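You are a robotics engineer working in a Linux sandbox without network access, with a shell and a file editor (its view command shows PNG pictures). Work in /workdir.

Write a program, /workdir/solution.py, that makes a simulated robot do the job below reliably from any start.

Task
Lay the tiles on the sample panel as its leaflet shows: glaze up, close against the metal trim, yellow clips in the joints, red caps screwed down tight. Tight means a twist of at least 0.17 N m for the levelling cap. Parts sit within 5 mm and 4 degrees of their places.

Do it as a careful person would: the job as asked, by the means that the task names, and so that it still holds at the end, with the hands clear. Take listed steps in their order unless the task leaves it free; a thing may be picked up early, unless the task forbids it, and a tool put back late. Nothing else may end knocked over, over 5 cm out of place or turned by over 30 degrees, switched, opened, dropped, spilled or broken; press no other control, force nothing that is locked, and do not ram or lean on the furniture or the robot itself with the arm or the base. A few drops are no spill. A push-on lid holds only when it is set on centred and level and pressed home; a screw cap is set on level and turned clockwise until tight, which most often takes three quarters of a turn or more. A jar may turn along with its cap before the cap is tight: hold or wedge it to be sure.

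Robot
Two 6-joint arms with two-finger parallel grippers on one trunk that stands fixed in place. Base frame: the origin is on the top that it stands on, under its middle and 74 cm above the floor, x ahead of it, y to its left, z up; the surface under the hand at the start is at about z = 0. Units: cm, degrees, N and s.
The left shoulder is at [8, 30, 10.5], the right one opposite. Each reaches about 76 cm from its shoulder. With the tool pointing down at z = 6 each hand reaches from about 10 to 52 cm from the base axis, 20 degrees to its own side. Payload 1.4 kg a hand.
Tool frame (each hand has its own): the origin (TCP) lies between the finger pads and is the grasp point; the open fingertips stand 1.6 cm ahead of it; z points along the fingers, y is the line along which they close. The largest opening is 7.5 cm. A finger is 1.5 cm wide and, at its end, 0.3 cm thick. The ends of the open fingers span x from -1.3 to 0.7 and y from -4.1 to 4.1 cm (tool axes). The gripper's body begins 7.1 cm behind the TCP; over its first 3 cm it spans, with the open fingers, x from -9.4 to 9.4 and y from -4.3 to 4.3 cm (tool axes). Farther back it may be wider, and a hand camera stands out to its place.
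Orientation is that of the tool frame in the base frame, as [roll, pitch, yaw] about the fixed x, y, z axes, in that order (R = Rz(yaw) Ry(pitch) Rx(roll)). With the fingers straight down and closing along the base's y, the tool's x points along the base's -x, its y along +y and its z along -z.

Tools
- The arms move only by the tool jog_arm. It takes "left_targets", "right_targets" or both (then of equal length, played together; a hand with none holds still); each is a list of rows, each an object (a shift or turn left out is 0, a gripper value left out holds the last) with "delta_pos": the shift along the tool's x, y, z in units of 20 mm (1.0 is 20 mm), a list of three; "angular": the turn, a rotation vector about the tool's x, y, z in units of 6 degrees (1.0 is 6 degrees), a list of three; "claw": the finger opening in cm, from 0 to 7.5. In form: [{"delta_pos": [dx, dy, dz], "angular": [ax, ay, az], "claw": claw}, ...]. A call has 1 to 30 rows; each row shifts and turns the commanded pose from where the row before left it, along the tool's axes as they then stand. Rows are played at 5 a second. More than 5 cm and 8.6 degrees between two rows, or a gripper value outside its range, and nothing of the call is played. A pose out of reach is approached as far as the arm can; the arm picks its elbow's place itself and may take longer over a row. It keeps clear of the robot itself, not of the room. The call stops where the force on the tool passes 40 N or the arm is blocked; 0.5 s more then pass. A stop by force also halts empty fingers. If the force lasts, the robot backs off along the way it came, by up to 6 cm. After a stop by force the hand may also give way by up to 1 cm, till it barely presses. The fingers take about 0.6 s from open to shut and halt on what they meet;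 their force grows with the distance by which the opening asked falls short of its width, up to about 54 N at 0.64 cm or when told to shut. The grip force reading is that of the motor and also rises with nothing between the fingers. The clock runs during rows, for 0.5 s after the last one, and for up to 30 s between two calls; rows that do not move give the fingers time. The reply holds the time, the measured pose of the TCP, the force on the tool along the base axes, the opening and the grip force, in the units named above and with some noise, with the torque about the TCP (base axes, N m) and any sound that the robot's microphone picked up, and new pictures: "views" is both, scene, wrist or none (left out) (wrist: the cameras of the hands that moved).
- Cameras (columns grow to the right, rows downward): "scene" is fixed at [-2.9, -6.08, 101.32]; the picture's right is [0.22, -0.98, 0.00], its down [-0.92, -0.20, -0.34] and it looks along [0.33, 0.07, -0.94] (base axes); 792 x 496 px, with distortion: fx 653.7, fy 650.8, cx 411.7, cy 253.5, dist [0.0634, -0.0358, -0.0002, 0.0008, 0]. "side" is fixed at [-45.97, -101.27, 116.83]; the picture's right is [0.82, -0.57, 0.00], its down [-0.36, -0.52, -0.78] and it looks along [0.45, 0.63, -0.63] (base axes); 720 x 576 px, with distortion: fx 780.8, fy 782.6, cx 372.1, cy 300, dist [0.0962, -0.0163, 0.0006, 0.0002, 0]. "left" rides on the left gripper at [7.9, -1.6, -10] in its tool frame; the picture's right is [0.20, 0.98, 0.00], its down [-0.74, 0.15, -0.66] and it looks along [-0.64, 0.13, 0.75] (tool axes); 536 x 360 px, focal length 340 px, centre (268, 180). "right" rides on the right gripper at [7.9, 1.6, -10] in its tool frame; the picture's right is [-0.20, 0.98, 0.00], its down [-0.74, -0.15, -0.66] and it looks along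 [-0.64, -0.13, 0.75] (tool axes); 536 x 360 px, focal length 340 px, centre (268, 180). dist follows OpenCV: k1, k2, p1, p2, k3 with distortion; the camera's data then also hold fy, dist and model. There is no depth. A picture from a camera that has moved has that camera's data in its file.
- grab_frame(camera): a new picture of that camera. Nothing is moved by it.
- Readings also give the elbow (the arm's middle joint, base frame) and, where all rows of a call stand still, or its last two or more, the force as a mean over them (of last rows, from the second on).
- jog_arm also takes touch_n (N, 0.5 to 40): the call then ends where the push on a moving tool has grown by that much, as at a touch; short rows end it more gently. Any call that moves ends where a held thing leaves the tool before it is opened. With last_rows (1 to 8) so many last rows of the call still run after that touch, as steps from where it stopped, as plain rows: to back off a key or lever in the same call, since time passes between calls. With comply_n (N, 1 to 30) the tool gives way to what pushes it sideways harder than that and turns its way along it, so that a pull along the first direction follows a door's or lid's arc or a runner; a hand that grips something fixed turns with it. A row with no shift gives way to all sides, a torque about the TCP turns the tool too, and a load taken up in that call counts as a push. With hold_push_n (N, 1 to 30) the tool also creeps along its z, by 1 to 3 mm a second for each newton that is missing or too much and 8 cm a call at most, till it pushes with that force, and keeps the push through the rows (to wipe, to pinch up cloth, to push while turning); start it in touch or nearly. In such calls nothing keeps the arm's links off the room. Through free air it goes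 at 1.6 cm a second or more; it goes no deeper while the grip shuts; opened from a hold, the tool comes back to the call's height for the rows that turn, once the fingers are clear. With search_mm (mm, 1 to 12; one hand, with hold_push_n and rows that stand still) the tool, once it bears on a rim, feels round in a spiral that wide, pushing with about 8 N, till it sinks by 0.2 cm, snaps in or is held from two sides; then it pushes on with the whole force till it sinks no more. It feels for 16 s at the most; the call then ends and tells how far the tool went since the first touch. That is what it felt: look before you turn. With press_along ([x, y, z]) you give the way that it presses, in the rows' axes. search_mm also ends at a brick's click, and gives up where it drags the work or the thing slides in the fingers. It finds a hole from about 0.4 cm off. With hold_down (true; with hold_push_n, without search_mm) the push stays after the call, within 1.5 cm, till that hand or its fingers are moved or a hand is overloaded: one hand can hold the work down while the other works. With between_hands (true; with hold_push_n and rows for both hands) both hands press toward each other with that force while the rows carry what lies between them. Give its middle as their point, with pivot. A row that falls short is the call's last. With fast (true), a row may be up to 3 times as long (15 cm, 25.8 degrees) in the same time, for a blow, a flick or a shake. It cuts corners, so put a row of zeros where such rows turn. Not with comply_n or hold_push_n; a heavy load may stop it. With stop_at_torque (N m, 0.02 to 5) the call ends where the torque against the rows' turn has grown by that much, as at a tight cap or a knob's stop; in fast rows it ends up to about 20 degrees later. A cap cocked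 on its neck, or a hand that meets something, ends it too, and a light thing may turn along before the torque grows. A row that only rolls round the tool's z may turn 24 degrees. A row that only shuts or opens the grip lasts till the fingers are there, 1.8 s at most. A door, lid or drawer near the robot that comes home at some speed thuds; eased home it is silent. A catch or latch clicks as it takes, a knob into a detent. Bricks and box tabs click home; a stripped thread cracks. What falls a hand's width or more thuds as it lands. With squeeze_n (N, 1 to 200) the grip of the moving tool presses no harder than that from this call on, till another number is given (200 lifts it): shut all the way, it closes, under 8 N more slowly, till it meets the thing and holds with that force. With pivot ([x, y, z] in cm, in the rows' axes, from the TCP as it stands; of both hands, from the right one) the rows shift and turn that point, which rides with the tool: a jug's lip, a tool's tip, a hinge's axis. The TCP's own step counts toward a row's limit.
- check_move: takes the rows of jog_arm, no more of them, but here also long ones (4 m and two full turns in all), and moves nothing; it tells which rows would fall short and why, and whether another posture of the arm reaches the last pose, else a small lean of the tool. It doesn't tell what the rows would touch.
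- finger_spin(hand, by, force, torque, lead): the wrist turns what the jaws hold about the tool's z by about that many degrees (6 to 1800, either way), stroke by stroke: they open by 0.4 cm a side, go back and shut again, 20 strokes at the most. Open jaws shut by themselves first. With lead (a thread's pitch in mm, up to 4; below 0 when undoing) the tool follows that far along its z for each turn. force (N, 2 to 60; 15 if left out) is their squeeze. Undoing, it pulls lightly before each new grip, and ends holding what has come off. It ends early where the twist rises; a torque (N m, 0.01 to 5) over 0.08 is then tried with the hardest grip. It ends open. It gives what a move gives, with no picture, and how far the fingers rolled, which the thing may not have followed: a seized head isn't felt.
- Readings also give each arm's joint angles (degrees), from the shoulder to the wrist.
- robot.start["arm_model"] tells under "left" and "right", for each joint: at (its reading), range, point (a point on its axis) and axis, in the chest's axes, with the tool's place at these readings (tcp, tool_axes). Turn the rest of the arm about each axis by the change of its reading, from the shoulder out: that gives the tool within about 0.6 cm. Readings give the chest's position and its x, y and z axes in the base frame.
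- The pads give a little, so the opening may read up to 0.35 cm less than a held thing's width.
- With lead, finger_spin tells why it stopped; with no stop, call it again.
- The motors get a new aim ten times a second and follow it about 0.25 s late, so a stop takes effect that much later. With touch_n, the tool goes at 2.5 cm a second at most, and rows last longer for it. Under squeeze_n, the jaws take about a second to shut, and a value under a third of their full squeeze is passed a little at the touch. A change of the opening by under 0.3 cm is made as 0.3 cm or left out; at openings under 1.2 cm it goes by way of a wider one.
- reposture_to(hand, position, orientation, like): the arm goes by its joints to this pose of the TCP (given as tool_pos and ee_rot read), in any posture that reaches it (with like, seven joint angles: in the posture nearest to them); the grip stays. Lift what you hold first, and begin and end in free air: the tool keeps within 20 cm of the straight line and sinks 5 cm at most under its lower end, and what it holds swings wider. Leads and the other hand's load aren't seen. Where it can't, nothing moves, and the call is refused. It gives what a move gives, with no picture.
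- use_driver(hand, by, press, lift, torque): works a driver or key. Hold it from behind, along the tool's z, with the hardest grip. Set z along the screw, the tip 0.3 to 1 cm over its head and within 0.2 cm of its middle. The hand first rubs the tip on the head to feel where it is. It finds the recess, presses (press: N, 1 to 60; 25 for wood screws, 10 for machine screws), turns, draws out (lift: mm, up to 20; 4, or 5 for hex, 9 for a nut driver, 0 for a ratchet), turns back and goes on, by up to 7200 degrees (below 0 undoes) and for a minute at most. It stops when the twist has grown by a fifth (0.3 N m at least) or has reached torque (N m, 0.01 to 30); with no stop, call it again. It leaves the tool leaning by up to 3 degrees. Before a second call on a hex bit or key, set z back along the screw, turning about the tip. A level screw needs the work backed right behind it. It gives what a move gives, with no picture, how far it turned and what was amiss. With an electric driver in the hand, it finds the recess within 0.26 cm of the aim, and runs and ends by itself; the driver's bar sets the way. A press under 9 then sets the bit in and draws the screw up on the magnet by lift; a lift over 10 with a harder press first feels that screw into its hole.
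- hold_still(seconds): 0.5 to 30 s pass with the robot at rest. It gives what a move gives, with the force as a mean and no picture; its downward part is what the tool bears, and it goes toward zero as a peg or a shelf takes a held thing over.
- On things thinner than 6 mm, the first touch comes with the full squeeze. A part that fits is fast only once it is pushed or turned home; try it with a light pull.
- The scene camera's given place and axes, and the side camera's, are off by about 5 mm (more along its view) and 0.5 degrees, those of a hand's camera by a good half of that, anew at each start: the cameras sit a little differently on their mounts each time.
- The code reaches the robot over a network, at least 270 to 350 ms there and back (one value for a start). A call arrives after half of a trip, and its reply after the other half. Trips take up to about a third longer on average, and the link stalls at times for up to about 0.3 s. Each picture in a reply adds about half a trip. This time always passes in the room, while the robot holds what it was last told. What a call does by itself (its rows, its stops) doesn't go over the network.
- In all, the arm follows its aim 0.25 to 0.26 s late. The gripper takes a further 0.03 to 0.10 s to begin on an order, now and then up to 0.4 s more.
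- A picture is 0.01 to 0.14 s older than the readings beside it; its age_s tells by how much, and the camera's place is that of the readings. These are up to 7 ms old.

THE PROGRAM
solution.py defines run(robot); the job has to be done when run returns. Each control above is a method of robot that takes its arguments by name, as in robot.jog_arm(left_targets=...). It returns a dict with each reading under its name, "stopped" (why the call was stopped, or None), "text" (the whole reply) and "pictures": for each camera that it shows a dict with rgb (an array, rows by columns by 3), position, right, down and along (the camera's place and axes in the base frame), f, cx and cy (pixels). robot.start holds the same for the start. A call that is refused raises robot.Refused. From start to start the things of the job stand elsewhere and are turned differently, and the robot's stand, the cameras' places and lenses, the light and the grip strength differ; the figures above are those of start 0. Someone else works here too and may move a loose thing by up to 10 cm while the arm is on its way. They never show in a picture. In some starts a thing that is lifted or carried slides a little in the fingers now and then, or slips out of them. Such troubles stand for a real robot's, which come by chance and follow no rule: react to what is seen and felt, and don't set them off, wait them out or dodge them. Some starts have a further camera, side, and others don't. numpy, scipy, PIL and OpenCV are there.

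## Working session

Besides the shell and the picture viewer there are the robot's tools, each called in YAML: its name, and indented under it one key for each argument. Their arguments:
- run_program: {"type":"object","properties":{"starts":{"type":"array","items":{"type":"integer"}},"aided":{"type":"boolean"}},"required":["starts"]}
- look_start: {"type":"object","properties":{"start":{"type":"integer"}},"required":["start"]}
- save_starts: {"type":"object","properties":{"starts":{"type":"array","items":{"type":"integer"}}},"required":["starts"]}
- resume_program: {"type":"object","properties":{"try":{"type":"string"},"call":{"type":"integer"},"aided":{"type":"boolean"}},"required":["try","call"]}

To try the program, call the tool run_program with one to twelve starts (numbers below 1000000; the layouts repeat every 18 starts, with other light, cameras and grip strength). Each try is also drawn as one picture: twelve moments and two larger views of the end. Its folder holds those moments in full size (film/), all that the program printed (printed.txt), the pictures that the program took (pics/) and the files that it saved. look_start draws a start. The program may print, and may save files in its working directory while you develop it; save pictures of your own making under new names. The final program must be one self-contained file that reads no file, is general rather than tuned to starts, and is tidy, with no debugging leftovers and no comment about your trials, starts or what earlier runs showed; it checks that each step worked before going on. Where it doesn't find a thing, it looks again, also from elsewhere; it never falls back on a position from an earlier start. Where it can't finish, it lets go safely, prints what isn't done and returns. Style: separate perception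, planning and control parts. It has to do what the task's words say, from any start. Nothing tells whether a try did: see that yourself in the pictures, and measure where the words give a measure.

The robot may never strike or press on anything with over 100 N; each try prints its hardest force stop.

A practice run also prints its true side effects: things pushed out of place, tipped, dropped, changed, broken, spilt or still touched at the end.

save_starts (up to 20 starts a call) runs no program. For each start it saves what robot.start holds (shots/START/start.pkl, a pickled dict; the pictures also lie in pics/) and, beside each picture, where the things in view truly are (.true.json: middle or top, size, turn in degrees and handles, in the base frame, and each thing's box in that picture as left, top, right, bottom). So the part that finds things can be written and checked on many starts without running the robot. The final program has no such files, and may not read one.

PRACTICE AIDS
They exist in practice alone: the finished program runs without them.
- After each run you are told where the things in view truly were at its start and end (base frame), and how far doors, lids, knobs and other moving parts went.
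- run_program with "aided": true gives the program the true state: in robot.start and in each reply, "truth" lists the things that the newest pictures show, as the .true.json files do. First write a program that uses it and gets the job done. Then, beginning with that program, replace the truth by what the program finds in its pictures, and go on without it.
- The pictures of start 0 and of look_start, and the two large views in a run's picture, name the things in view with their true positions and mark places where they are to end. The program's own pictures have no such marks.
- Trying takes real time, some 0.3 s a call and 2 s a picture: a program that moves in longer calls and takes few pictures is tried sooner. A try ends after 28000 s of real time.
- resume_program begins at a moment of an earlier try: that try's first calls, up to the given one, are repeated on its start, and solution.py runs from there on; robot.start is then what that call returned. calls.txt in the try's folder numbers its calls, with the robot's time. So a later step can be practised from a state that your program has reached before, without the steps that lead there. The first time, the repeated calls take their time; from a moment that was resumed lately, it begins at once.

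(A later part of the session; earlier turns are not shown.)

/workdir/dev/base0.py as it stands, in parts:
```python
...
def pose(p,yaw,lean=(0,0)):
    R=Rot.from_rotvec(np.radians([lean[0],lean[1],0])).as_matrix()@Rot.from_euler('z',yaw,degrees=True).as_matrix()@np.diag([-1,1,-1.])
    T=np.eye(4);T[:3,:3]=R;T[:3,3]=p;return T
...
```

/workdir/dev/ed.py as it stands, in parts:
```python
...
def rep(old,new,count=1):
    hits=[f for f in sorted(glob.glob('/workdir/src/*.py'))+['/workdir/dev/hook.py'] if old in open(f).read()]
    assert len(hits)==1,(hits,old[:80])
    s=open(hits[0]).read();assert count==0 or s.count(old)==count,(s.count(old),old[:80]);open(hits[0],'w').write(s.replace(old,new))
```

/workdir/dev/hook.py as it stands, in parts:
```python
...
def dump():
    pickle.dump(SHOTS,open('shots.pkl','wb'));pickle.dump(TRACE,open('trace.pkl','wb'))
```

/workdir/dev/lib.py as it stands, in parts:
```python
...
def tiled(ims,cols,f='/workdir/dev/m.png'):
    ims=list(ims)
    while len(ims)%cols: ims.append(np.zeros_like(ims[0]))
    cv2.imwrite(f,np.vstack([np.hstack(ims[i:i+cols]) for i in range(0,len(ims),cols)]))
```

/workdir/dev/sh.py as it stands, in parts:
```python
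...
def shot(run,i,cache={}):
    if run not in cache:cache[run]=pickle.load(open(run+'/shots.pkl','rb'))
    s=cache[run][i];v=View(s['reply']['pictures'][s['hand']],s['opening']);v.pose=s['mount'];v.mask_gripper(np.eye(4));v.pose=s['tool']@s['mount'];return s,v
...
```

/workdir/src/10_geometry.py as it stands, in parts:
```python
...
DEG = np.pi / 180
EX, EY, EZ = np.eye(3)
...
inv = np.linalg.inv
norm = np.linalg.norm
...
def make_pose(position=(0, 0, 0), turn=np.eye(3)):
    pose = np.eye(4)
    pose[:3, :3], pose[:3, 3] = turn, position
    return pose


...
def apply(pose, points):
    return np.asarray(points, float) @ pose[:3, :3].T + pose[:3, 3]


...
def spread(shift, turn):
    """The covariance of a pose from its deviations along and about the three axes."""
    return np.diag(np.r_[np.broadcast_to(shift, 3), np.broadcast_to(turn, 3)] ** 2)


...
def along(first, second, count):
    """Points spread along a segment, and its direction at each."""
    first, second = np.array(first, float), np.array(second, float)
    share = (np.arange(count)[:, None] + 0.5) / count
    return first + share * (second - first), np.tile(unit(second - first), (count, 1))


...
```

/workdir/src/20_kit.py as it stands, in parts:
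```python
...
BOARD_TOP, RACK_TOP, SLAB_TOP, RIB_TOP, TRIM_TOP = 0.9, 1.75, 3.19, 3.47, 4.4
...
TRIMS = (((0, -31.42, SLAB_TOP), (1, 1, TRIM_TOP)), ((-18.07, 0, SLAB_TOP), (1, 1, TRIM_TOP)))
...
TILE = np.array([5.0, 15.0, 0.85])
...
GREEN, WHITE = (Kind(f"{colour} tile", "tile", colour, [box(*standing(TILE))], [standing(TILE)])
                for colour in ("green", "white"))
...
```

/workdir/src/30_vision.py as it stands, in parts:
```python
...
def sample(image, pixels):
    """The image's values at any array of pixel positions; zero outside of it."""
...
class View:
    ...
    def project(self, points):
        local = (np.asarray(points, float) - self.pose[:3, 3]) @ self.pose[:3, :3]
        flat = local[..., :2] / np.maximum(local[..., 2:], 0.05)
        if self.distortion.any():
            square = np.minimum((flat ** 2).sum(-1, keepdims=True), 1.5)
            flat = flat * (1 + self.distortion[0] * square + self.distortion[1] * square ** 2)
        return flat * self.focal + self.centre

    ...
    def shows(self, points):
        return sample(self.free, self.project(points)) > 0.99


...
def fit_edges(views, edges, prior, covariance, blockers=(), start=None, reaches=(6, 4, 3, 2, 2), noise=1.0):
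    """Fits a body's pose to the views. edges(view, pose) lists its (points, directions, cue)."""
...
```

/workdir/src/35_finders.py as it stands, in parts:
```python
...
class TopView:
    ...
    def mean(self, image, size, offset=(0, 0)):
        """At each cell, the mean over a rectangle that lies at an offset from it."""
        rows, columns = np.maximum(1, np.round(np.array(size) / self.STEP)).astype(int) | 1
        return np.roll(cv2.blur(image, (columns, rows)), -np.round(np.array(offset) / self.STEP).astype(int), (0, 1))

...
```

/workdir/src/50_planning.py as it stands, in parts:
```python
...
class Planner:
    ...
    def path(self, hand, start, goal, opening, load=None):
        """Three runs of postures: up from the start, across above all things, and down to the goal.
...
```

```bash
cd /workdir && cat src/70_job.py dev/hook.py dev/x1.py dev/build.py dev/ed.py dev/off.py dev/sh.py dev/zoom.py dev/tr.py dev/lib.py
```

```text
# ======================================================================================
# The job
# ======================================================================================

class Job:
    """Works through the leaflet, checking each step and trying it again after a setback."""

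    ATTEMPTS = 7

    def __init__(self, robot):
        self.link = Link(robot)
        self.bench = Bench(Calibration(robot.start))
        self.planner, self.eyes = Planner(self.bench), Eyes(self.link, self.bench)
        self.arms = {hand: Arm(self.link, hand, self.planner) for hand in HANDS}
        self.slots = leaflet()

    # ---- Looking ----

    def use(self, hand):
        """That hand's arm, with the other one out of its way."""
        for other in HANDS:
            if other != hand:
                self.arms[other].park()
        return self.arms[hand]

    def scan(self, panel_too=False):
        """Looks over the whole bench with both arms aside."""
        for arm in self.arms.values():
            arm.park()
        view = self.eyes.scene(self.link.picture("scene"), self.arms.values())
        if panel_too:
            self.eyes.find_panel(view)
        self.eyes.find_loose_parts(view)

    def prepare(self):
        """Finds the kit, and learns how each arm and its camera stand to the panel."""
        start = self.link.robot.start["pictures"]
        self.eyes.find_panel(self.eyes.scene(start["scene"], self.arms.values()))
        self.bench.board = self.bench.panel
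        for hand, arm in self.arms.items():
            self.eyes.learn_mount(arm, start[hand])
        self.scan(panel_too=True)
        self.bench.board = self.bench.panel
        for hand in ("right", "left"):
            self.calibrate(self.use(hand))

    def calibrate(self, arm):
        side, seen = SIDE[arm.hand], 0
        stations = [(-11, 5, -10, 15), (-9, 2, -70, 15), (-12, 8, 30, 0), (-13, 0, -35, 30), (-8, 9, 0, 15)]
        for x, y, heading, lean in stations:
            target = apply(self.bench.panel, (x, PANEL_MIDDLE[1] + side * y, RIB_TOP))
            options = self.planner.viewpoints(arm.hand, target, side * heading * DEG, lean * DEG, 9.0)
            if options:
                arm.go_to(options[0][1], claw=WIDEST if seen == 0 else 4.0 / seen)
                seen += self.eyes.look(arm, learn_mount=True).shows_panel
            if seen == 3:
                return
        if seen == 0:
            raise Setback(f"the {arm.hand} hand does not see the panel")

    def inspect(self, part):
        """Looks at a part from near by, if need be from several sides, until its pose is measured."""
        options = sorted(((cost + 0.04 * norm(part.middle - arm.chain.base), arm.hand, tool) for arm in self.arms.values()
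                          for cost, tool in self.planner.viewpoints(arm.hand, part.middle)), key=lambda option: option[0])
        for _ in range(3):
            if not options:
                break
            _, hand, tool = options[0]
            arm = self.use(hand)
            arm.go_to(tool, claw=WIDEST)
            view = self.eyes.look(arm)
            self.eyes.detect(view)
            if part.sure or self.eyes.measure(view, part, 1.5) if part.kind.shape == "tile" else part.sure:
                return
            options = [option for option in options if norm(step_between(tool, option[2])[3:]) > 40 * DEG]
        self.bench.parts.remove(part)

    # ---- Fetching a part ----

    def fetch(self, slot):
        """Takes a part for the slot into a hand that can lay it."""
        while slot.kind.shape != "tile":
            unsure = [part for part in self.bench.loose(slot.kind) if not part.sure]
            if not unsure:
                break
            self.inspect(unsure[0])
        if not self.bench.loose(slot.kind):
            raise Setback(f"no loose {slot.kind.name} is found")
        waiting = [other for other in self.slots if other.kind is slot.kind and other.part is None and other is not slot]
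        part, hand, grip, relative = self.planner.choose([slot] + waiting)
        if hand is None:
            raise Setback("no route")
        arm = self.use(hand)
        self.take(arm, part, grip, relative)
        return arm

    def take(self, arm, part, grip, relative):
        hover = backed(part.pose @ relative, Planner.HOVER)
        arm.go_to(hover, claw=grip.opening)
        for _ in range(3):
            view = self.eyes.look(arm)
            if not self.eyes.measure(view, part, 0.6 if part.sure else 1.8):
                part.sure = False
                raise Setback(f"the {part.kind.name} is not where it was")
            tool = part.pose @ relative
            hover = backed(tool, Planner.HOVER)
            if norm(step_between(arm.tool, hover)[:3]) < 1.5:
                break
            arm.go_to(hover)
        arm.glide(hover, backed(tool, 1.2))
        arm.correct()
        arm.glide(tool, speed=0.6)
        arm.settle(tool, 0.12, tries=1)
        arm.grip(0.0)
        if not grip.width - 0.5 < arm.opening < grip.width + 0.4:
            part.sure = False
            arm.grip(grip.opening)
            raise Setback(f"the fingers miss the {part.kind.name}")
        arm.load, arm.in_hand, part.held = part, inv(grip.pose), True
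        arm.glide(shifted(tool, 1.5 * EZ), speed=0.6)

    def release(self, arm, slot, opening):
        part = arm.load
        part.pose, part.held, part.slot = arm.tool @ arm.in_hand, False, slot
        arm.load = None
        if slot is not None:
            slot.part = part
        arm.grip(opening)

    def bring(self, arm, slot, offset):
        """Carries the held part to an offset from where it is to be set down, and measures there
        how it is held. Gives the pose to set it down in, in the panel's frame."""
        for _ in range(3):
            stems = [part for part in self.bench.parts if slot.kind is CAP and part.kind is CLIP]
            option = self.planner.lay(arm.hand, slot, inv(arm.in_hand), arm.opening, Obstacles(self.bench, stems))
            if option is None:
                raise Setback(f"the {slot.kind.name} cannot be laid as it is held")
            local = inv(self.bench.panel) @ option[1]
            arm.go_to(self.holding(arm, shifted(local, offset)))
            view = self.eyes.look(arm)
            off = step_between(self.bench.panel @ shifted(local, offset), arm.load.pose)
            if norm(off[:3]) < 0.8 and norm(off[3:]) < 6 * DEG:
                return local, view
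        raise Setback(f"the {slot.kind.name} does not come to its place")

    def holding(self, arm, local):
        """The tool's pose that gives the held part this pose in the panel's frame."""
        return self.bench.panel @ local @ inv(arm.in_hand)

    def error_of(self, slot):
        """How far the slot's part is off its place, in the panel's frame: shift, turn and tilt."""
        local = inv(self.bench.panel) @ slot.part.pose
        return local[:3, 3] - slot.pose[:3, 3], (yaw_of(local) + np.pi / 2) % np.pi - np.pi / 2, tilt_of(local)

    # ---- Tiles ----

    def lay_tile(self, arm, slot):
        """Sets the tile down a finger's room short of its place, coming in from its free end."""
        local, _ = self.bring(arm, slot, np.array([0, -0.5, 1.5]))
        arm.correct()
        arm.glide(self.holding(arm, shifted(local, (0, -0.5, 0.35))), self.holding(arm, shifted(local, (0, 0, 0.3))), speed=0.5)
        arm.settle(self.holding(arm, shifted(local, (0, 0, 0.3))))
        arm.glide(self.holding(arm, shifted(local, (0, 0, -0.15))), speed=0.3, wait=1)
        arm.relax()
        self.release(arm, slot, TILE[0] + 0.7)
        slot.part.pose = flat_pose(np.r_[slot.part.pose[:2, 3], RIB_TOP], yaw_of(slot.part.pose))
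        arm.glide(shifted(arm.tool, 1.8 * EZ), speed=0.6)
        self.push(arm, slot, 0)

    def push(self, arm, slot, axis):
        """Pushes a tile towards the far trim (axis 0) or the left trim (axis 1) with shut fingers."""
        part, direction = slot.part, self.bench.panel[:3, axis]
        travel = 0.05 - self.error_of(slot)[0][axis]
        option = self.planner.pusher(arm.hand, part.pose[:3, 3] - direction * TILE[axis] / 2, direction, travel, part, arm.tool)
        if option is None:
            raise Setback("the tile cannot be reached for a push")
        touching = option[1]
        ready = shifted(touching, -0.7 * direction)
        arm.go_to(shifted(ready, 1.5 * EZ), claw=0.0)
        arm.correct()
        arm.glide(ready, speed=0.5)
        arm.correct()
        short = arm.advance(shifted(touching, travel * direction), direction, 1.2)
        part.pose = shifted(part.pose, (travel - short) * direction)
        away = shifted(arm.tool, -0.5 * direction)
        arm.glide(away, shifted(away, 3.0 * EZ), claw=None)

    def check_tile(self, arm, slot):
        view = self.eyes.look(arm)
        self.eyes.measure(view, slot.part, 0.6)

    # ---- Clips ----

    def lay_clip(self, arm, slot):
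        """Sets the clip down in its lane and slides its foot under the tile."""
        local, _ = self.bring(arm, slot, np.array([0, 0, 1.6]))
        local = local @ make_pose(turn=local[:3, :3].T @ rotation(1.0 * DEG * EY) @ local[:3, :3])
        arm.correct()
        arm.glide(self.holding(arm, shifted(local, 0.55 * EZ)), speed=0.5)
        self.eyes.look(arm)
        arm.settle(self.holding(arm, shifted(local, 0.55 * EZ)), 0.06)
        arm.glide(self.holding(arm, shifted(local, -0.15 * EZ)), speed=0.3, wait=1)
        self.eyes.look(arm)
        home = make_pose(slot.pose[:3, 3] - 0.15 * EZ, local[:3, :3])
        arm.advance(self.holding(arm, home), self.bench.panel[:3, 0], 0.9)
        arm.relax()
        self.release(arm, slot, 1.8)
        arm.glide(shifted(arm.tool, 3.2 * EZ), speed=0.8)

    def check_clip(self, arm, slot):
        view = self.eyes.look(arm)
        self.eyes.measure(view, slot.part, 0.45)

    # ---- The whole ----

    def fill(self, slot):
        arm = self.fetch(slot)
        if slot.kind.shape == "tile":
            self.lay_tile(arm, slot)
            self.check_tile(arm, slot)
        elif slot.kind is CLIP:
            self.lay_clip(arm, slot)
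            self.check_clip(arm, slot)


# ---- dev hook ----
import pickle,os,time,traceback,sys,types,base64,zlib
np.set_printoptions(precision=2,suppress=True,linewidth=220)
SHOTS=[];JOB=[None];CALLS=[0];TRACE=[]
def T_():return JOB[0].link.readings.get('time',0)
def P_(*a):print('[%d %.0f]'%(CALLS[0],T_()),*a,flush=True)
def sdeg(s):return np.r_[s[:3],s[3:]/DEG]
def truth_local(reply,kind,guess):
    th=reply.get('truth') or []
    if isinstance(th,dict):th=th.get('things',[])
    pn=[t for t in th if 'panel' in t['name']]
    if pn:JOB[0].tp=flat_pose((*pn[0]['centre'][:2],0),(pn[0]['yaw']+90)*DEG)@make_pose((8.7,15.3,0))
    c=[t for t in th if kind.name.split()[0] in t['name']]
    if not c or not hasattr(JOB[0],'tp'):return ''
    L=[apply(inv(JOB[0].tp),t['centre']) for t in c];g=apply(inv(JOB[0].bench.panel)@guess,(0,0,kind.corners[:,2].max()/2))
    i=int(np.argmin([norm(l-g) for l in L]));return 'est-true %s true %s yaw %.0f tilt %d'%(g-L[i],L[i],c[i]['yaw'],c[i]['tilt'])
_call=Link.call
def call(self,control,**k):
    CALLS[0]+=1;cm={h:a.command for h,a in JOB[0].arms.items()};r=_call(self,control,**k)
    if r.get('stopped'):P_('STOP',r['stopped'])
    TRACE.append((CALLS[0],control,k,{a:b for a,b in r.items() if a not in('pictures',)},cm))
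    if r.get('pictures'):self.last=r
    return r
Link.call=call
_look=Eyes.look
def look(self,arm,**k):
    before=arm.tool;ih=arm.in_hand.copy();rec=dict(hand=arm.hand,before=before,in_hand0=ih,load=arm.load and arm.load.kind.name,panel0=self.bench.panel,parts=[(p.kind.name,p.pose.copy(),p.sure,p.slot is not None,p.held) for p in self.bench.parts])
    try:v=_look(self,arm,**k)
    finally:
        rec.update(call=CALLS[0],reply=self.link.last,opening=arm.opening,mount=self.mounts.get(arm.hand),tool=arm.tool,panel=self.bench.panel,in_hand=arm.in_hand,angles=arm.angles,reading=arm.reading);SHOTS.append(rec)
    rec['after']=rec['parts'];f=getattr(v,'panel_fit',None);o='look#%d %s'%(len(SHOTS)-1,arm.hand[0])
    if f:o+=' panel %d/%d %s corr %s'%(f.agreed,f.looked,'' if v.shows_panel else 'REJ',sdeg(step_between(inv(rec['panel0'])@before,inv(self.bench.panel)@arm.tool)))
    if arm.load is not None:o+=' | held %d/%d d %s %s'%(v.load_fit.agreed,v.load_fit.looked,sdeg(step_between(ih,arm.in_hand)),truth_local(self.link.last,arm.load.kind,arm.load.pose))
    P_(o);return v
Eyes.look=look
_measure=Eyes.measure
def measure(self,view,part,*a,**k):
    b=part.pose;ok=_measure(self,view,part,*a,**k);f=view.part_fit;SHOTS[-1]['after']=[(p.kind.name,p.pose.copy(),p.sure,p.slot is not None,p.held) for p in self.bench.parts]
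    P_('  measure',part.kind.name,ok,'%d/%d'%(f.agreed,f.looked),'d',sdeg(step_between(b,f.pose)),truth_local(self.link.last,part.kind,f.pose),('ERR %s %.1f %.1f'%((lambda e:(e[0],e[1]/DEG,e[2]/DEG))(JOB[0].error_of(part.slot))) if part.slot else ''));return ok
Eyes.measure=measure
_note=Bench.note
def note(self,kind,pose,sure):
    if sure:P_('  detect',kind.name,pose[:3,3],'tilt %.0f'%(tilt_of(pose)/DEG),truth_local(JOB[0].link.last,kind,pose))
    return _note(self,kind,pose,sure)
Bench.note=note
_adv=Arm.advance
def advance(self,tool,d,lead,*a,**k):
    r=_adv(self,tool,d,lead,*a,**k);P_('  advance short %.2f'%r,'lag',sdeg(step_between(self.reading,self.command)),'F',self.link.readings[self.hand+'_ft_force']);return r
Arm.advance=advance
_relax=Arm.relax
def relax(self,*a,**k):
    P_('  relax lag',sdeg(step_between(self.reading,self.command)),'F',self.link.readings[self.hand+'_ft_force'],'load at',(inv(JOB[0].bench.panel)@self.tool@self.in_hand)[:3,3]);return _relax(self,*a,**k)
Arm.relax=relax
def state_of(job):
    b=job.bench;c=b.calibration
    return dict(calls=CALLS[0],state=c.state,cov=c.covariance,seen=c.last_seen_from,board=b.board,mounts=job.eyes.mounts,given=job.eyes.given_mounts,readings={k:v for k,v in job.link.readings.items() if k not in('pictures','truth')},
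      parts=[(KINDS.index(p.kind),{k:v for k,v in vars(p).items() if k not in('kind','slot')},job.slots.index(p.slot) if p.slot else None) for p in b.parts],
      slots=[{k:v for k,v in vars(s).items() if k not in('kind','part','pose')} for s in job.slots],
      arms={h:(a.command,a.trim,b.parts.index(a.load) if a.load else None,a.in_hand) for h,a in job.arms.items()},
      start={k:job.link.robot.start[k] for k in('arm_model','chest position','chest axes')} if not hasattr(job,'start0') else job.start0)
def restore(job,d):
    b=job.bench;c=b.calibration;CALLS[0]=d['calls'];job.start0=d['start'];job.eyes.given_mounts=d['given']
    c.state,c.covariance,c.last_seen_from,b.board,job.eyes.mounts=d['state'],d['cov'],d['seen'],d['board'],d['mounts']
    for s,v in zip(job.slots,d['slots']):vars(s).update(v)
    for k,v,s in d['parts']:
        p=Part(KINDS[k],v['pose']);vars(p).update(v);b.parts.append(p)
        if s is not None:p.slot=job.slots[s];p.slot.part=p
    for h,(cm,tr,l,ih) in d['arms'].items():
        a=job.arms[h];a.command,a.trim,a.in_hand=cm,tr,ih;a.load=None if l is None else b.parts[l]
def checkpoint(name):
    P_('== checkpoint',name);pickle.dump(state_of(JOB[0]),open('ck_%03d.pkl'%CALLS[0],'wb'))
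def make_job(robot):
    d=pickle.loads(zlib.decompress(base64.b64decode(RESUME))) if RESUME else None
    if d:
        for k,v in d['start'].items():robot.start[k]=v
        if 'left' not in (robot.start.get('pictures') or {}) or 'right' not in robot.start['pictures']:
            robot.start['pictures']={h:dict(rgb=np.zeros((9,9,3)),f=1,cx=0,cy=0,right=EX,down=EY,along=EZ,position=EX) for h in HANDS}
        for k,v in d['readings'].items():robot.start.setdefault(k,v)
    job=JOB[0]=Job(robot);job.link.last=robot.start
    if d:restore(job,d)
    return job
def dump():
    pickle.dump(SHOTS,open('shots.pkl','wb'));pickle.dump(TRACE,open('trace.pkl','wb'))
def survey(job,arm,target,heads,dist=7.5):
    for hd,ln in heads:
        o=job.planner.viewpoints(arm.hand,apply(job.bench.panel,target),hd*DEG,ln*DEG,dist)
        if o:arm.go_to(o[0][1],claw=WIDEST);yield job.eyes.look(arm)
def flatten(job):
    for s in job.slots[:2]:s.part.pose=flat_pose(np.r_[s.part.pose[:2,3],RIB_TOP],yaw_of(s.part.pose))
def run(robot):
    job=make_job(robot)
    try:
        flatten(job)
        for h,s in (('right',job.slots[1]),('left',job.slots[0])):
            arm=job.use(h);s.pose[0,3]+=.35;job.push(arm,s,0);s.pose[0,3]-=.35;s.part.pose[:3,3]=apply(job.bench.panel,s.pose[:3,3]+.1*EX)
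        for h,tg in (('left',((-4,-5,4),(-4,-15,4))),('right',((-4,-24,4),))):
          arm=job.use(h)
          for tgt in tg:
            for v in survey(job,arm,tgt,[(SIDE[h]*a,b) for a,b in ((0,15),(70,15),(-80,15),(-130,0),(-30,30))]):
              for s in job.slots[:2]:
                if job.eyes.shown_share(v,s.part)>.3:job.eyes.measure(v,s.part,.45);flatten(job)
        checkpoint('surveyed')
        for slot in job.slots[:4]:
            if slot.part is None:job.fill(slot);checkpoint(str(slot))
        arm=job.use('left')
        for tgt in ((-5,-5,4),(-5,-19,4)):
          for v in survey(job,arm,tgt,((0,15),(70,15),(-80,15))):
            for s in job.slots[2:4]:
                if job.eyes.shown_share(v,s.part)>.4:job.eyes.measure(v,s.part,.45)
    except Exception:traceback.print_exc(file=sys.stdout)
    dump()
import sys,glob,base64,zlib
# build.py final | build.py script.py [checkpoint.pkl]
s=''.join(open(f).read() for f in sorted(glob.glob('/workdir/src/*.py'))).rstrip()+'\n'
if sys.argv[1]!='final':
    s+='\nRESUME=%r\n'%(base64.b64encode(zlib.compress(open(sys.argv[2],'rb').read())).decode() if len(sys.argv)>2 else None)
    s+=open('/workdir/dev/hook.py').read()+open(sys.argv[1]).read()
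compile(s,'s','exec');open('/workdir/solution.py','w').write(s)
import glob
def rep(old,new,count=1):
    hits=[f for f in sorted(glob.glob('/workdir/src/*.py'))+['/workdir/dev/hook.py'] if old in open(f).read()]
    assert len(hits)==1,(hits,old[:80])
    s=open(hits[0]).read();assert count==0 or s.count(old)==count,(s.count(old),old[:80]);open(hits[0],'w').write(s.replace(old,new))
# offline job from a checkpoint
exec(open('/workdir/dev/lib.py').read())
RESUME=None
exec(open('/workdir/dev/hook.py').read())
def offline(ck):
    global RESUME
    RESUME=base64.b64encode(zlib.compress(open(ck,'rb').read())).decode()
    return make_job(types.SimpleNamespace(start={}))
# sh.py run cols scale i j k...   (overlay of believed state; t = truth)
import sys
exec(open('/workdir/dev/lib.py').read())
KN={k.name:k for k in KINDS}
def shot(run,i,cache={}):
    if run not in cache:cache[run]=pickle.load(open(run+'/shots.pkl','rb'))
    s=cache[run][i];v=View(s['reply']['pictures'][s['hand']],s['opening']);v.pose=s['mount'];v.mask_gripper(np.eye(4));v.pose=s['tool']@s['mount'];return s,v
if __name__=='__main__' and sys.argv[0].endswith('sh.py'):
    run,cols,sc=sys.argv[1],int(sys.argv[2]),float(sys.argv[3]);ims=[]
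    for a in sys.argv[4:]:
        s,v=shot(run,int(a.rstrip('r')));items=[]
        if not a.endswith('r'):
            items=[(panel_edges,s['panel']),(finger_edges,s['tool'])]
            for n,p,sure,laid,held in s.get('after',s['parts']):
                if held:p=s['tool']@s['in_hand']
                if (apply(inv(v.pose),p[:3,3])[2]>6) and (sure or held):items.append((part_edges(KN[n]),p))
        im=overlay(v,items,sc);cv2.putText(im,a,(5,20),0,.7,(0,0,255),2);ims.append(im)
    tiled(ims,cols)
# zoom.py cols size scale run:i:cx:cy(in flipped px at scale 1) ...
import sys
exec(open('/workdir/dev/sh.py').read().split("if __name__")[0])
cols,size,sc=int(sys.argv[1]),int(sys.argv[2]),int(sys.argv[3]);ims=[]
for a in sys.argv[4:]:
    r,i,cx,cy=a.split(':');r=glob.glob('runs/%s_*'%r)[0];s,v=shot(r,int(i));im=np.ascontiguousarray(s['reply']['pictures'][s['hand']]['rgb'][::-1,::-1,::-1])
    c=cv2.getRectSubPix(im,(size,size),(float(cx)+.5,float(cy)+.5));c=(255*(c/255.)**.7).astype(np.uint8);ims.append(cv2.resize(c,None,fx=sc,fy=sc,interpolation=cv2.INTER_CUBIC))
tiled(ims,cols)
# tr.py run first last : motion trace; command change vs reading change
import pickle,sys,numpy as np
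exec(open('/workdir/dev/lib.py').read())
T=pickle.load(open(sys.argv[1]+'/trace.pkl','rb'));a,b=int(sys.argv[2]),int(sys.argv[3])
def rd(r,h):
    e=np.array(r[h+'_ee_rot'])*DEG;return make_pose(r[h+'_tool_pos'],rotation(e[2]*EZ)@rotation(e[1]*EY)@rotation(e[0]*EX))
cmd={}
for e in T:
    n,c,k,r=e[:4]
    h=[x for x in('left','right') if x+'_targets' in k or k.get('hand')==x]
    if not h:
        if a<=n<=b:print(n,c,k)
        continue
    h=h[0];rows=k.get(h+'_targets',[])
    if h+'_tool_pos' not in r:continue
    if h not in cmd:cmd[h]=rd(r,h)
    else:
        for w in rows:cmd[h]=cmd[h]@make_pose(np.array(w.get('delta_pos',[0,0,0]))*2.,rotation(np.array(w.get('angular',[0,0,0]))*6*DEG))
    if len(e)>4 and e[4] is not None and rows:
        cmd[h]=e[4][h]
        for w in rows:cmd[h]=cmd[h]@make_pose(np.array(w.get('delta_pos',[0,0,0]))*2.,rotation(np.array(w.get('angular',[0,0,0]))*6*DEG))
    if a<=n<=b:
        s=step_between(rd(r,h),cmd[h])
        print(n,c[:6],h[0],len(rows),{x:y for x,y in k.items() if 'targets' not in x} or '',rows and rows[0].get('claw',''),'t',r['time'],r[h+'_tool_pos'],r[h+'_ee_rot'],'lag',s[:3],(s[3:]/DEG).round(1),'F',r[h+'_ft_force'],'T',r[h+'_torque'],'w',r[h+'_grip_width'],r[h+'_grasp_force'],r['stopped'] or '')
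        if len(sys.argv)>4:print('   ',[l for l in r['text'].split('\n') if not l.startswith(('left_','right_','time','chest','left joints','right joints'))])
import glob,pickle,json,os
for _f in sorted(glob.glob('/workdir/src/*.py')): exec(compile(open(_f).read(),_f,'exec'))
np.set_printoptions(precision=2,suppress=True,linewidth=200)
def pics(run):
    L=pickle.load(open(run+'/log.pkl','rb'))
    return L[0][2],[(h,c,r,r['pictures'][h]) for h,c,r in L if h!='start' and h in r.get('pictures',{})]
def overlay(view,items,sc=2,crop=None,flip=True):
    im=cv2.resize(np.clip(view.rgb[...,::-1],0,255).astype(np.uint8),None,fx=sc,fy=sc,interpolation=cv2.INTER_CUBIC)
    m=cv2.resize(view.free,None,fx=sc,fy=sc)<.5;im[m,0]=np.minimum(im[m,0].astype(int)+30,255)
    for edges,pose in items:
        for P,D,cue in edges(view,pose):
            for a in view.project(apply(pose,P)):
                if 0<a[0]<536 and 0<a[1]<360 and view.free[int(a[1]),int(a[0])]:cv2.circle(im,tuple(((a*sc-.5)*16).astype(int)),12,(255,255,0),-1,cv2.LINE_AA,4)
    if crop is not None:
        c=view.project(crop[0])*sc;im=cv2.getRectSubPix(im,(int(crop[1]*sc),int(crop[1]*sc)),(float(c[0]),float(c[1])))
    return np.ascontiguousarray(im[::-1,::-1]) if flip else im
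def tiled(ims,cols,f='/workdir/dev/m.png'):
    ims=list(ims)
    while len(ims)%cols: ims.append(np.zeros_like(ims[0]))
    cv2.imwrite(f,np.vstack([np.hstack(ims[i:i+cols]) for i in range(0,len(ims),cols)]))
```

View /workdir/start0/pics/000_scene.png

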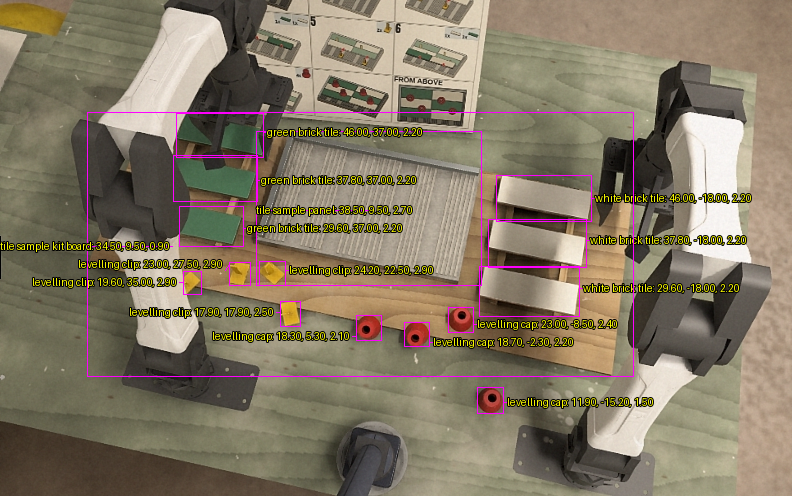

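```bash
cd /workdir && cat runs/011_start0/printed.txt | cut -c1-220 | tail -40; python dev/sh.py runs/011_start0 3 1 19r 20r 21r 22r 23r 24r 0r 1r 2r
```

```text
[109 245]   detect clip [23.53 27.93  0.89] tilt 0 est-true [ 0.33 -0.03 -0.01] true [-24.2   2.7   2.9] yaw -90 tilt 0
[109 245]   detect clip [18.93 18.07  0.46] tilt 16 est-true [ 0.23 -0.26 -0.12] true [-29.3  -6.9   2.5] yaw 113 tilt 16
[109 245]   detect clip [24.61 22.98  0.96] tilt 2 est-true [0.15 0.05 0.06] true [-23.   -2.3   2.9] yaw -28 tilt 0
[111 250] look#17 l
[111 250]   detect clip [19.7  35.47  0.9 ] tilt 1 est-true [-0.04  0.02 -0.  ] true [-27.6  10.2   2.9] yaw 61 tilt 0
[113 256] look#18 l panel 114/124  corr [ 0.11  0.05 -0.    0.09  0.07  0.16]
[113 256]   measure clip True 66/90 d [-0.01  0.04 -0.05  1.24  1.    1.03] est-true [0.18 0.05 0.01] true [-23.   -2.3   2.9] yaw -28 tilt 0 
[119 267] look#19 l panel 278/303  corr [-0.1  -0.05  0.02  0.13 -0.01 -0.14] | held 62/70 d [ 0.01  0.02 -0.33  0.51 -1.7   0.31] est-true [0.11 0.13 0.19] true [-8.1 -4.6  7.2] yaw -90 tilt 1
[121 270] look#20 l panel 288/316  corr [ 0.17  0.11 -0.01 -0.06  0.06  0.2 ] | held 59/70 d [ 0.05 -0.01 -0.03  0.25  1.24 -0.08] est-true [0.12 0.13 0.25] true [-7.9 -4.7  5.5] yaw -90 tilt 1
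[126 275] look#21 l panel 279/310  corr [ 0.08 -0.02 -0.02  0.11  0.01 -0.05] | held 68/71 d [ 0.05  0.01  0.03  0.75 -3.93  0.56] est-true [0.16 0.26 0.16] true [-7.8 -4.7  5.2] yaw -90 tilt 0
[128 280]   advance short 1.34 lag [ 2.44 -0.26 -0.15 -0.65 -5.24 -0.06] F [-3.3, 0.3, 2.5]
[128 280]   relax lag [ 2.44 -0.26 -0.15 -0.65 -5.24 -0.06] F [-3.3, 0.3, 2.5] load at [-6.85 -4.46  3.49]
[132 285] look#22 l panel 298/310  corr [ 0.28  0.05 -0.05 -0.13  0.01  0.15]
[132 285]   measure clip True 67/76 d [ 0.18  0.02 -0.07 -0.21 -6.31  0.13] est-true [0.04 0.21 0.38] true [-6.9 -4.7  5.1] yaw -90 tilt 0 ERR [-1.6   0.11  0.29] 0.4 0.3
[132 285] == checkpoint clip of row 1, left
[134 292] look#23 l
[134 292]   measure clip True 85/88 d [-0.03  0.04  0.01  0.01 -0.03  0.62] est-true [-0.07  0.06  0.01] true [-27.6  10.2   2.9] yaw 61 tilt 0 
[140 305] look#24 l panel 260/291  corr [ 0.06  0.09 -0.1   0.32  0.03  0.15] | held 66/70 d [ 0.    0.02 -0.24  0.18 -1.95  0.03] est-true [0.12 0.13 0.26] true [ -7.9 -19.7   7. ] yaw -89 tilt 2
[142 308] look#25 l panel 250/280  corr [ 0.15  0.05 -0.03 -0.06 -0.02  0.08] | held 60/72 d [ 0.09 -0.    0.03  0.87 -7.75  0.42] est-true [0.12 0.48 0.19] true [ -8.  -20.    5.4] yaw -90 tilt 1
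[147 314] look#26 l panel 242/262  corr [ 0.06 -0.06 -0.02  0.03 -0.03 -0.22] | held 64/70 d [-0.14  0.01  0.08 -0.4   6.39  0.04] est-true [0.15 0.14 0.2 ] true [ -7.9 -20.3   5.2] yaw -90 tilt 8
[149 319]   advance short 0.92 lag [ 1.95 -0.19 -0.33 -0.35 -2.96 -1.39] F [-19.2, 12.0, 3.7]
[149 319]   relax lag [ 1.95 -0.19 -0.33 -0.35 -2.96 -1.39] F [-19.2, 12.0, 3.7] load at [ -6.34 -19.98   3.32]
Traceback (most recent call last):
  File "solution.py", line 1980, in run
    if slot.part is None:job.fill(slot);checkpoint(str(slot))
                         ~~~~~~~~^^^^^^
  File "solution.py", line 1873, in fill
    self.lay_clip(arm, slot)
    ~~~~~~~~~~~~~^^^^^^^^^^^
  File "solution.py", line 1859, in lay_clip
    arm.glide(shifted(arm.tool, 3.2 * EZ), speed=0.8)
    ~~~~~~~~~^^^^^^^^^^^^^^^^^^^^^^^^^^^^^^^^^^^^^^^^
  File "solution.py", line 1590, in glide
    commands = self.straight(tools, speed)
  File "solution.py", line 1585, in straight
    commands += paced([commands[-1], self.command_for(tool)], speed)
                                     ~~~~~~~~~~~~~~~~^^^^^^
  File "solution.py", line 1579, in command_for
    raise Setback(f"a pose is out of the {self.hand} arm's reach")
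<run_path>.Setback: a pose is out of the left arm's reach
```

View /workdir/dev/m.png

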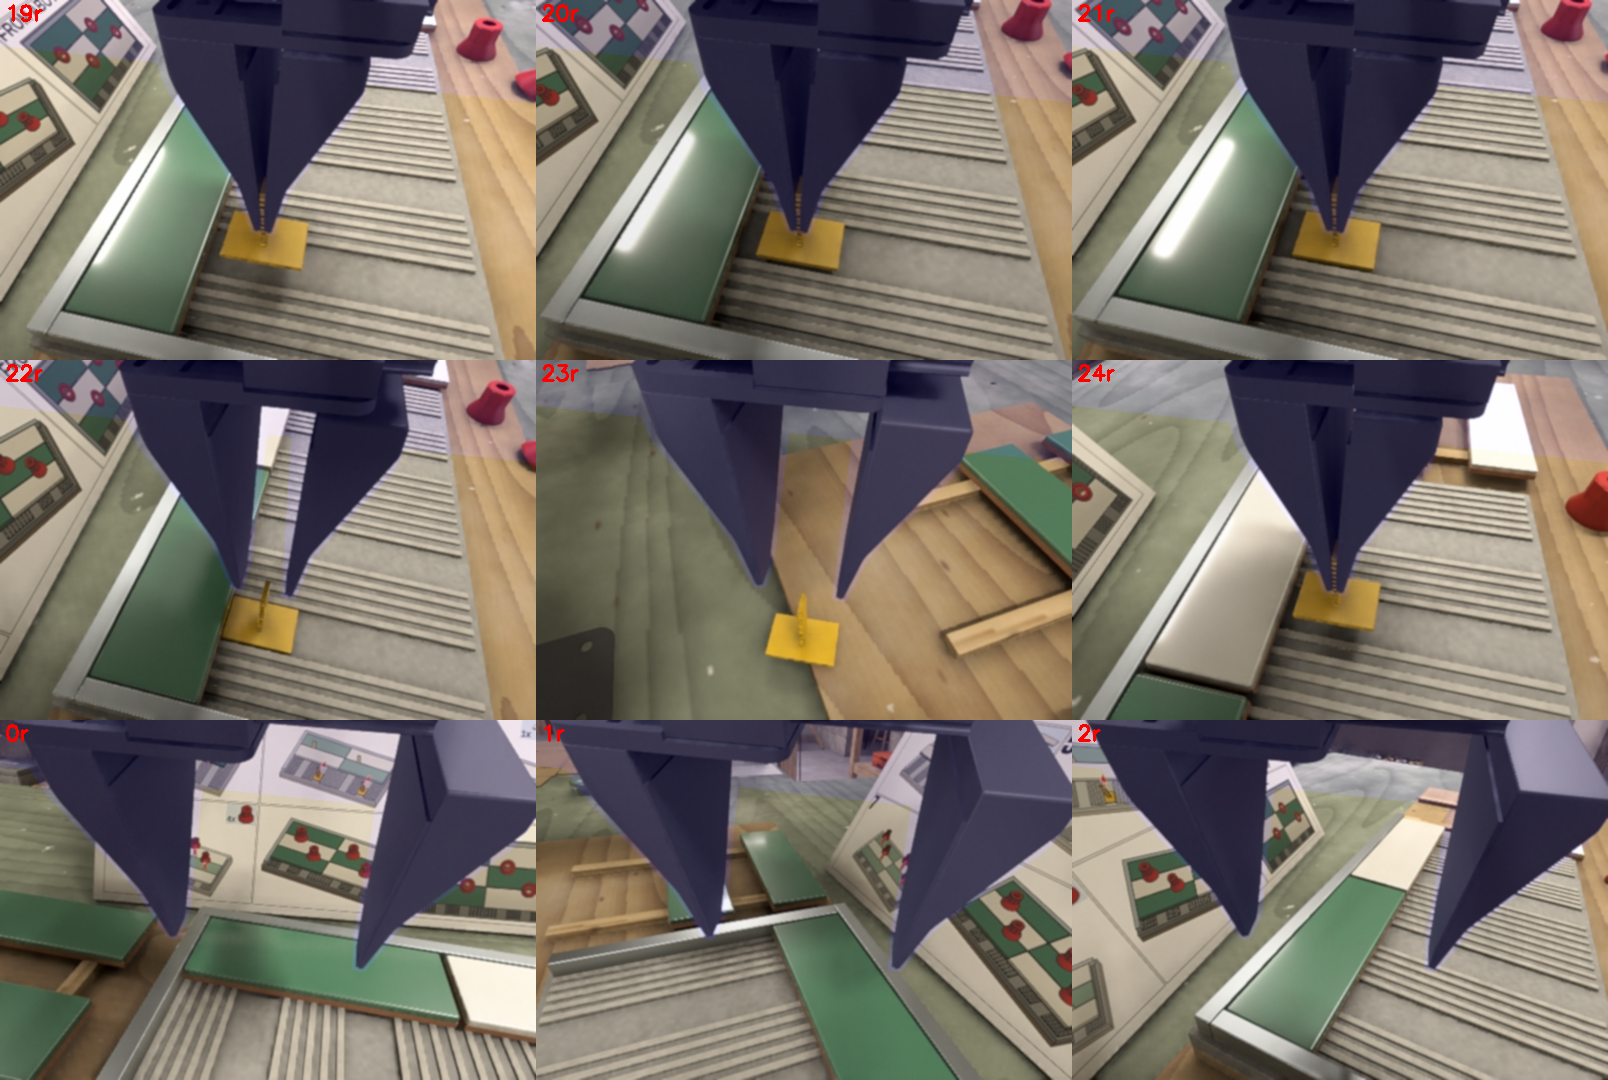

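```bash
cd /workdir && cat > dev/t_edge.py <<'E'
# profiles across tile edges at the known pose
exec(open('/workdir/dev/sh.py').read().split("if __name__")[0])
run='runs/011_start0'
rows=[]
for i in range(15):
    s,v=shot(run,i);P=s['panel']
    tiles=[(P@make_pose((-2.5,y,RIB_TOP)),k) for y,k in((-7.6,GREEN),(-22.9,WHITE))]
    bl=[(P,*t) for t in TRIMS]+[(p,*k.boxes[0]) for p,k in tiles]
    f=fit_edges([v],panel_edges,P,spread(.15,.3*DEG),bl);v.pose=P@inv(f.pose)@v.pose
    eye=apply(inv(P),v.pose[:3,3])
    for p,k in tiles:
        c=np.array([(1,-1,0),(1,1,0),(-1,1,0),(-1,-1,0)])*TILE/2
        for j,(a,b) in enumerate(zip(c,np.roll(c,-1,0))):
            pts,d=along(a+.1*(b-a),b+.1*(a-b),60);out=np.cross(d[0],EZ)
            top=apply(p,pts+.9*EZ);ok=v.shows(top)&(norm(top-v.pose[:3,3],axis=1)<24)
            o=P[:3,:3]@out
            offs=np.linspace(-.6,1.0,81);G=top[:,None]+offs[:,None]*o
            ok&=v.shows(G).all(1)
            if ok.sum()<15:continue
            prof=sample(v.rgb,v.project(G[ok])).mean(0)
            e=apply(inv(p),v.pose[:3,3])-a-.9*EZ;ang=np.degrees(np.arctan2(e@out,e[2]))
            rows.append((k.colour,j,ang,i,prof))
pickle.dump(rows,open('dev/edge_rows.pkl','wb'))
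ims=[]
for col,j,ang,i,prof in sorted(rows,key=lambda r:r[:3]):
    im=np.full((130,324,3),255,np.uint8);im[:22]=cv2.resize(prof[None,:,::-1],(324,22))
    for x in np.arange(-.6,1.01,.2):cv2.line(im,(int((x+.6)*200)+2,22),(int((x+.6)*200)+2,130),(0,0,0) if abs(x)<.01 else (220,220,220))
    for ch,c in enumerate(((0,0,255),(0,160,0),(255,0,0))):cv2.polylines(im,[np.c_[np.arange(81)*4+2,129-prof[:,ch]*.42].astype(np.int32)],0,c,1,cv2.LINE_AA)
    cv2.putText(im,'%s %s %.0f #%d'%(col,('far','left','near','right')[j],ang,i),(180,36),0,.42,(0,0,0));im[:,-1]=0;ims.append(im)
print(len(ims));tiled(ims[:60],5)
E
python - <<'E'
import sys;sys.path.insert(0,'/workdir/dev')
from ed import rep
rep("0.9, 1.75, 3.19, 3.47, 4.4","0.9, 1.7, 3.13, 3.43, 4.4")
rep("TILE = np.array([5.0, 15.0, 0.85])","TILE = np.array([5.0, 15.0, 0.9])")
E
python dev/t_edge.py
```

```text
59
```

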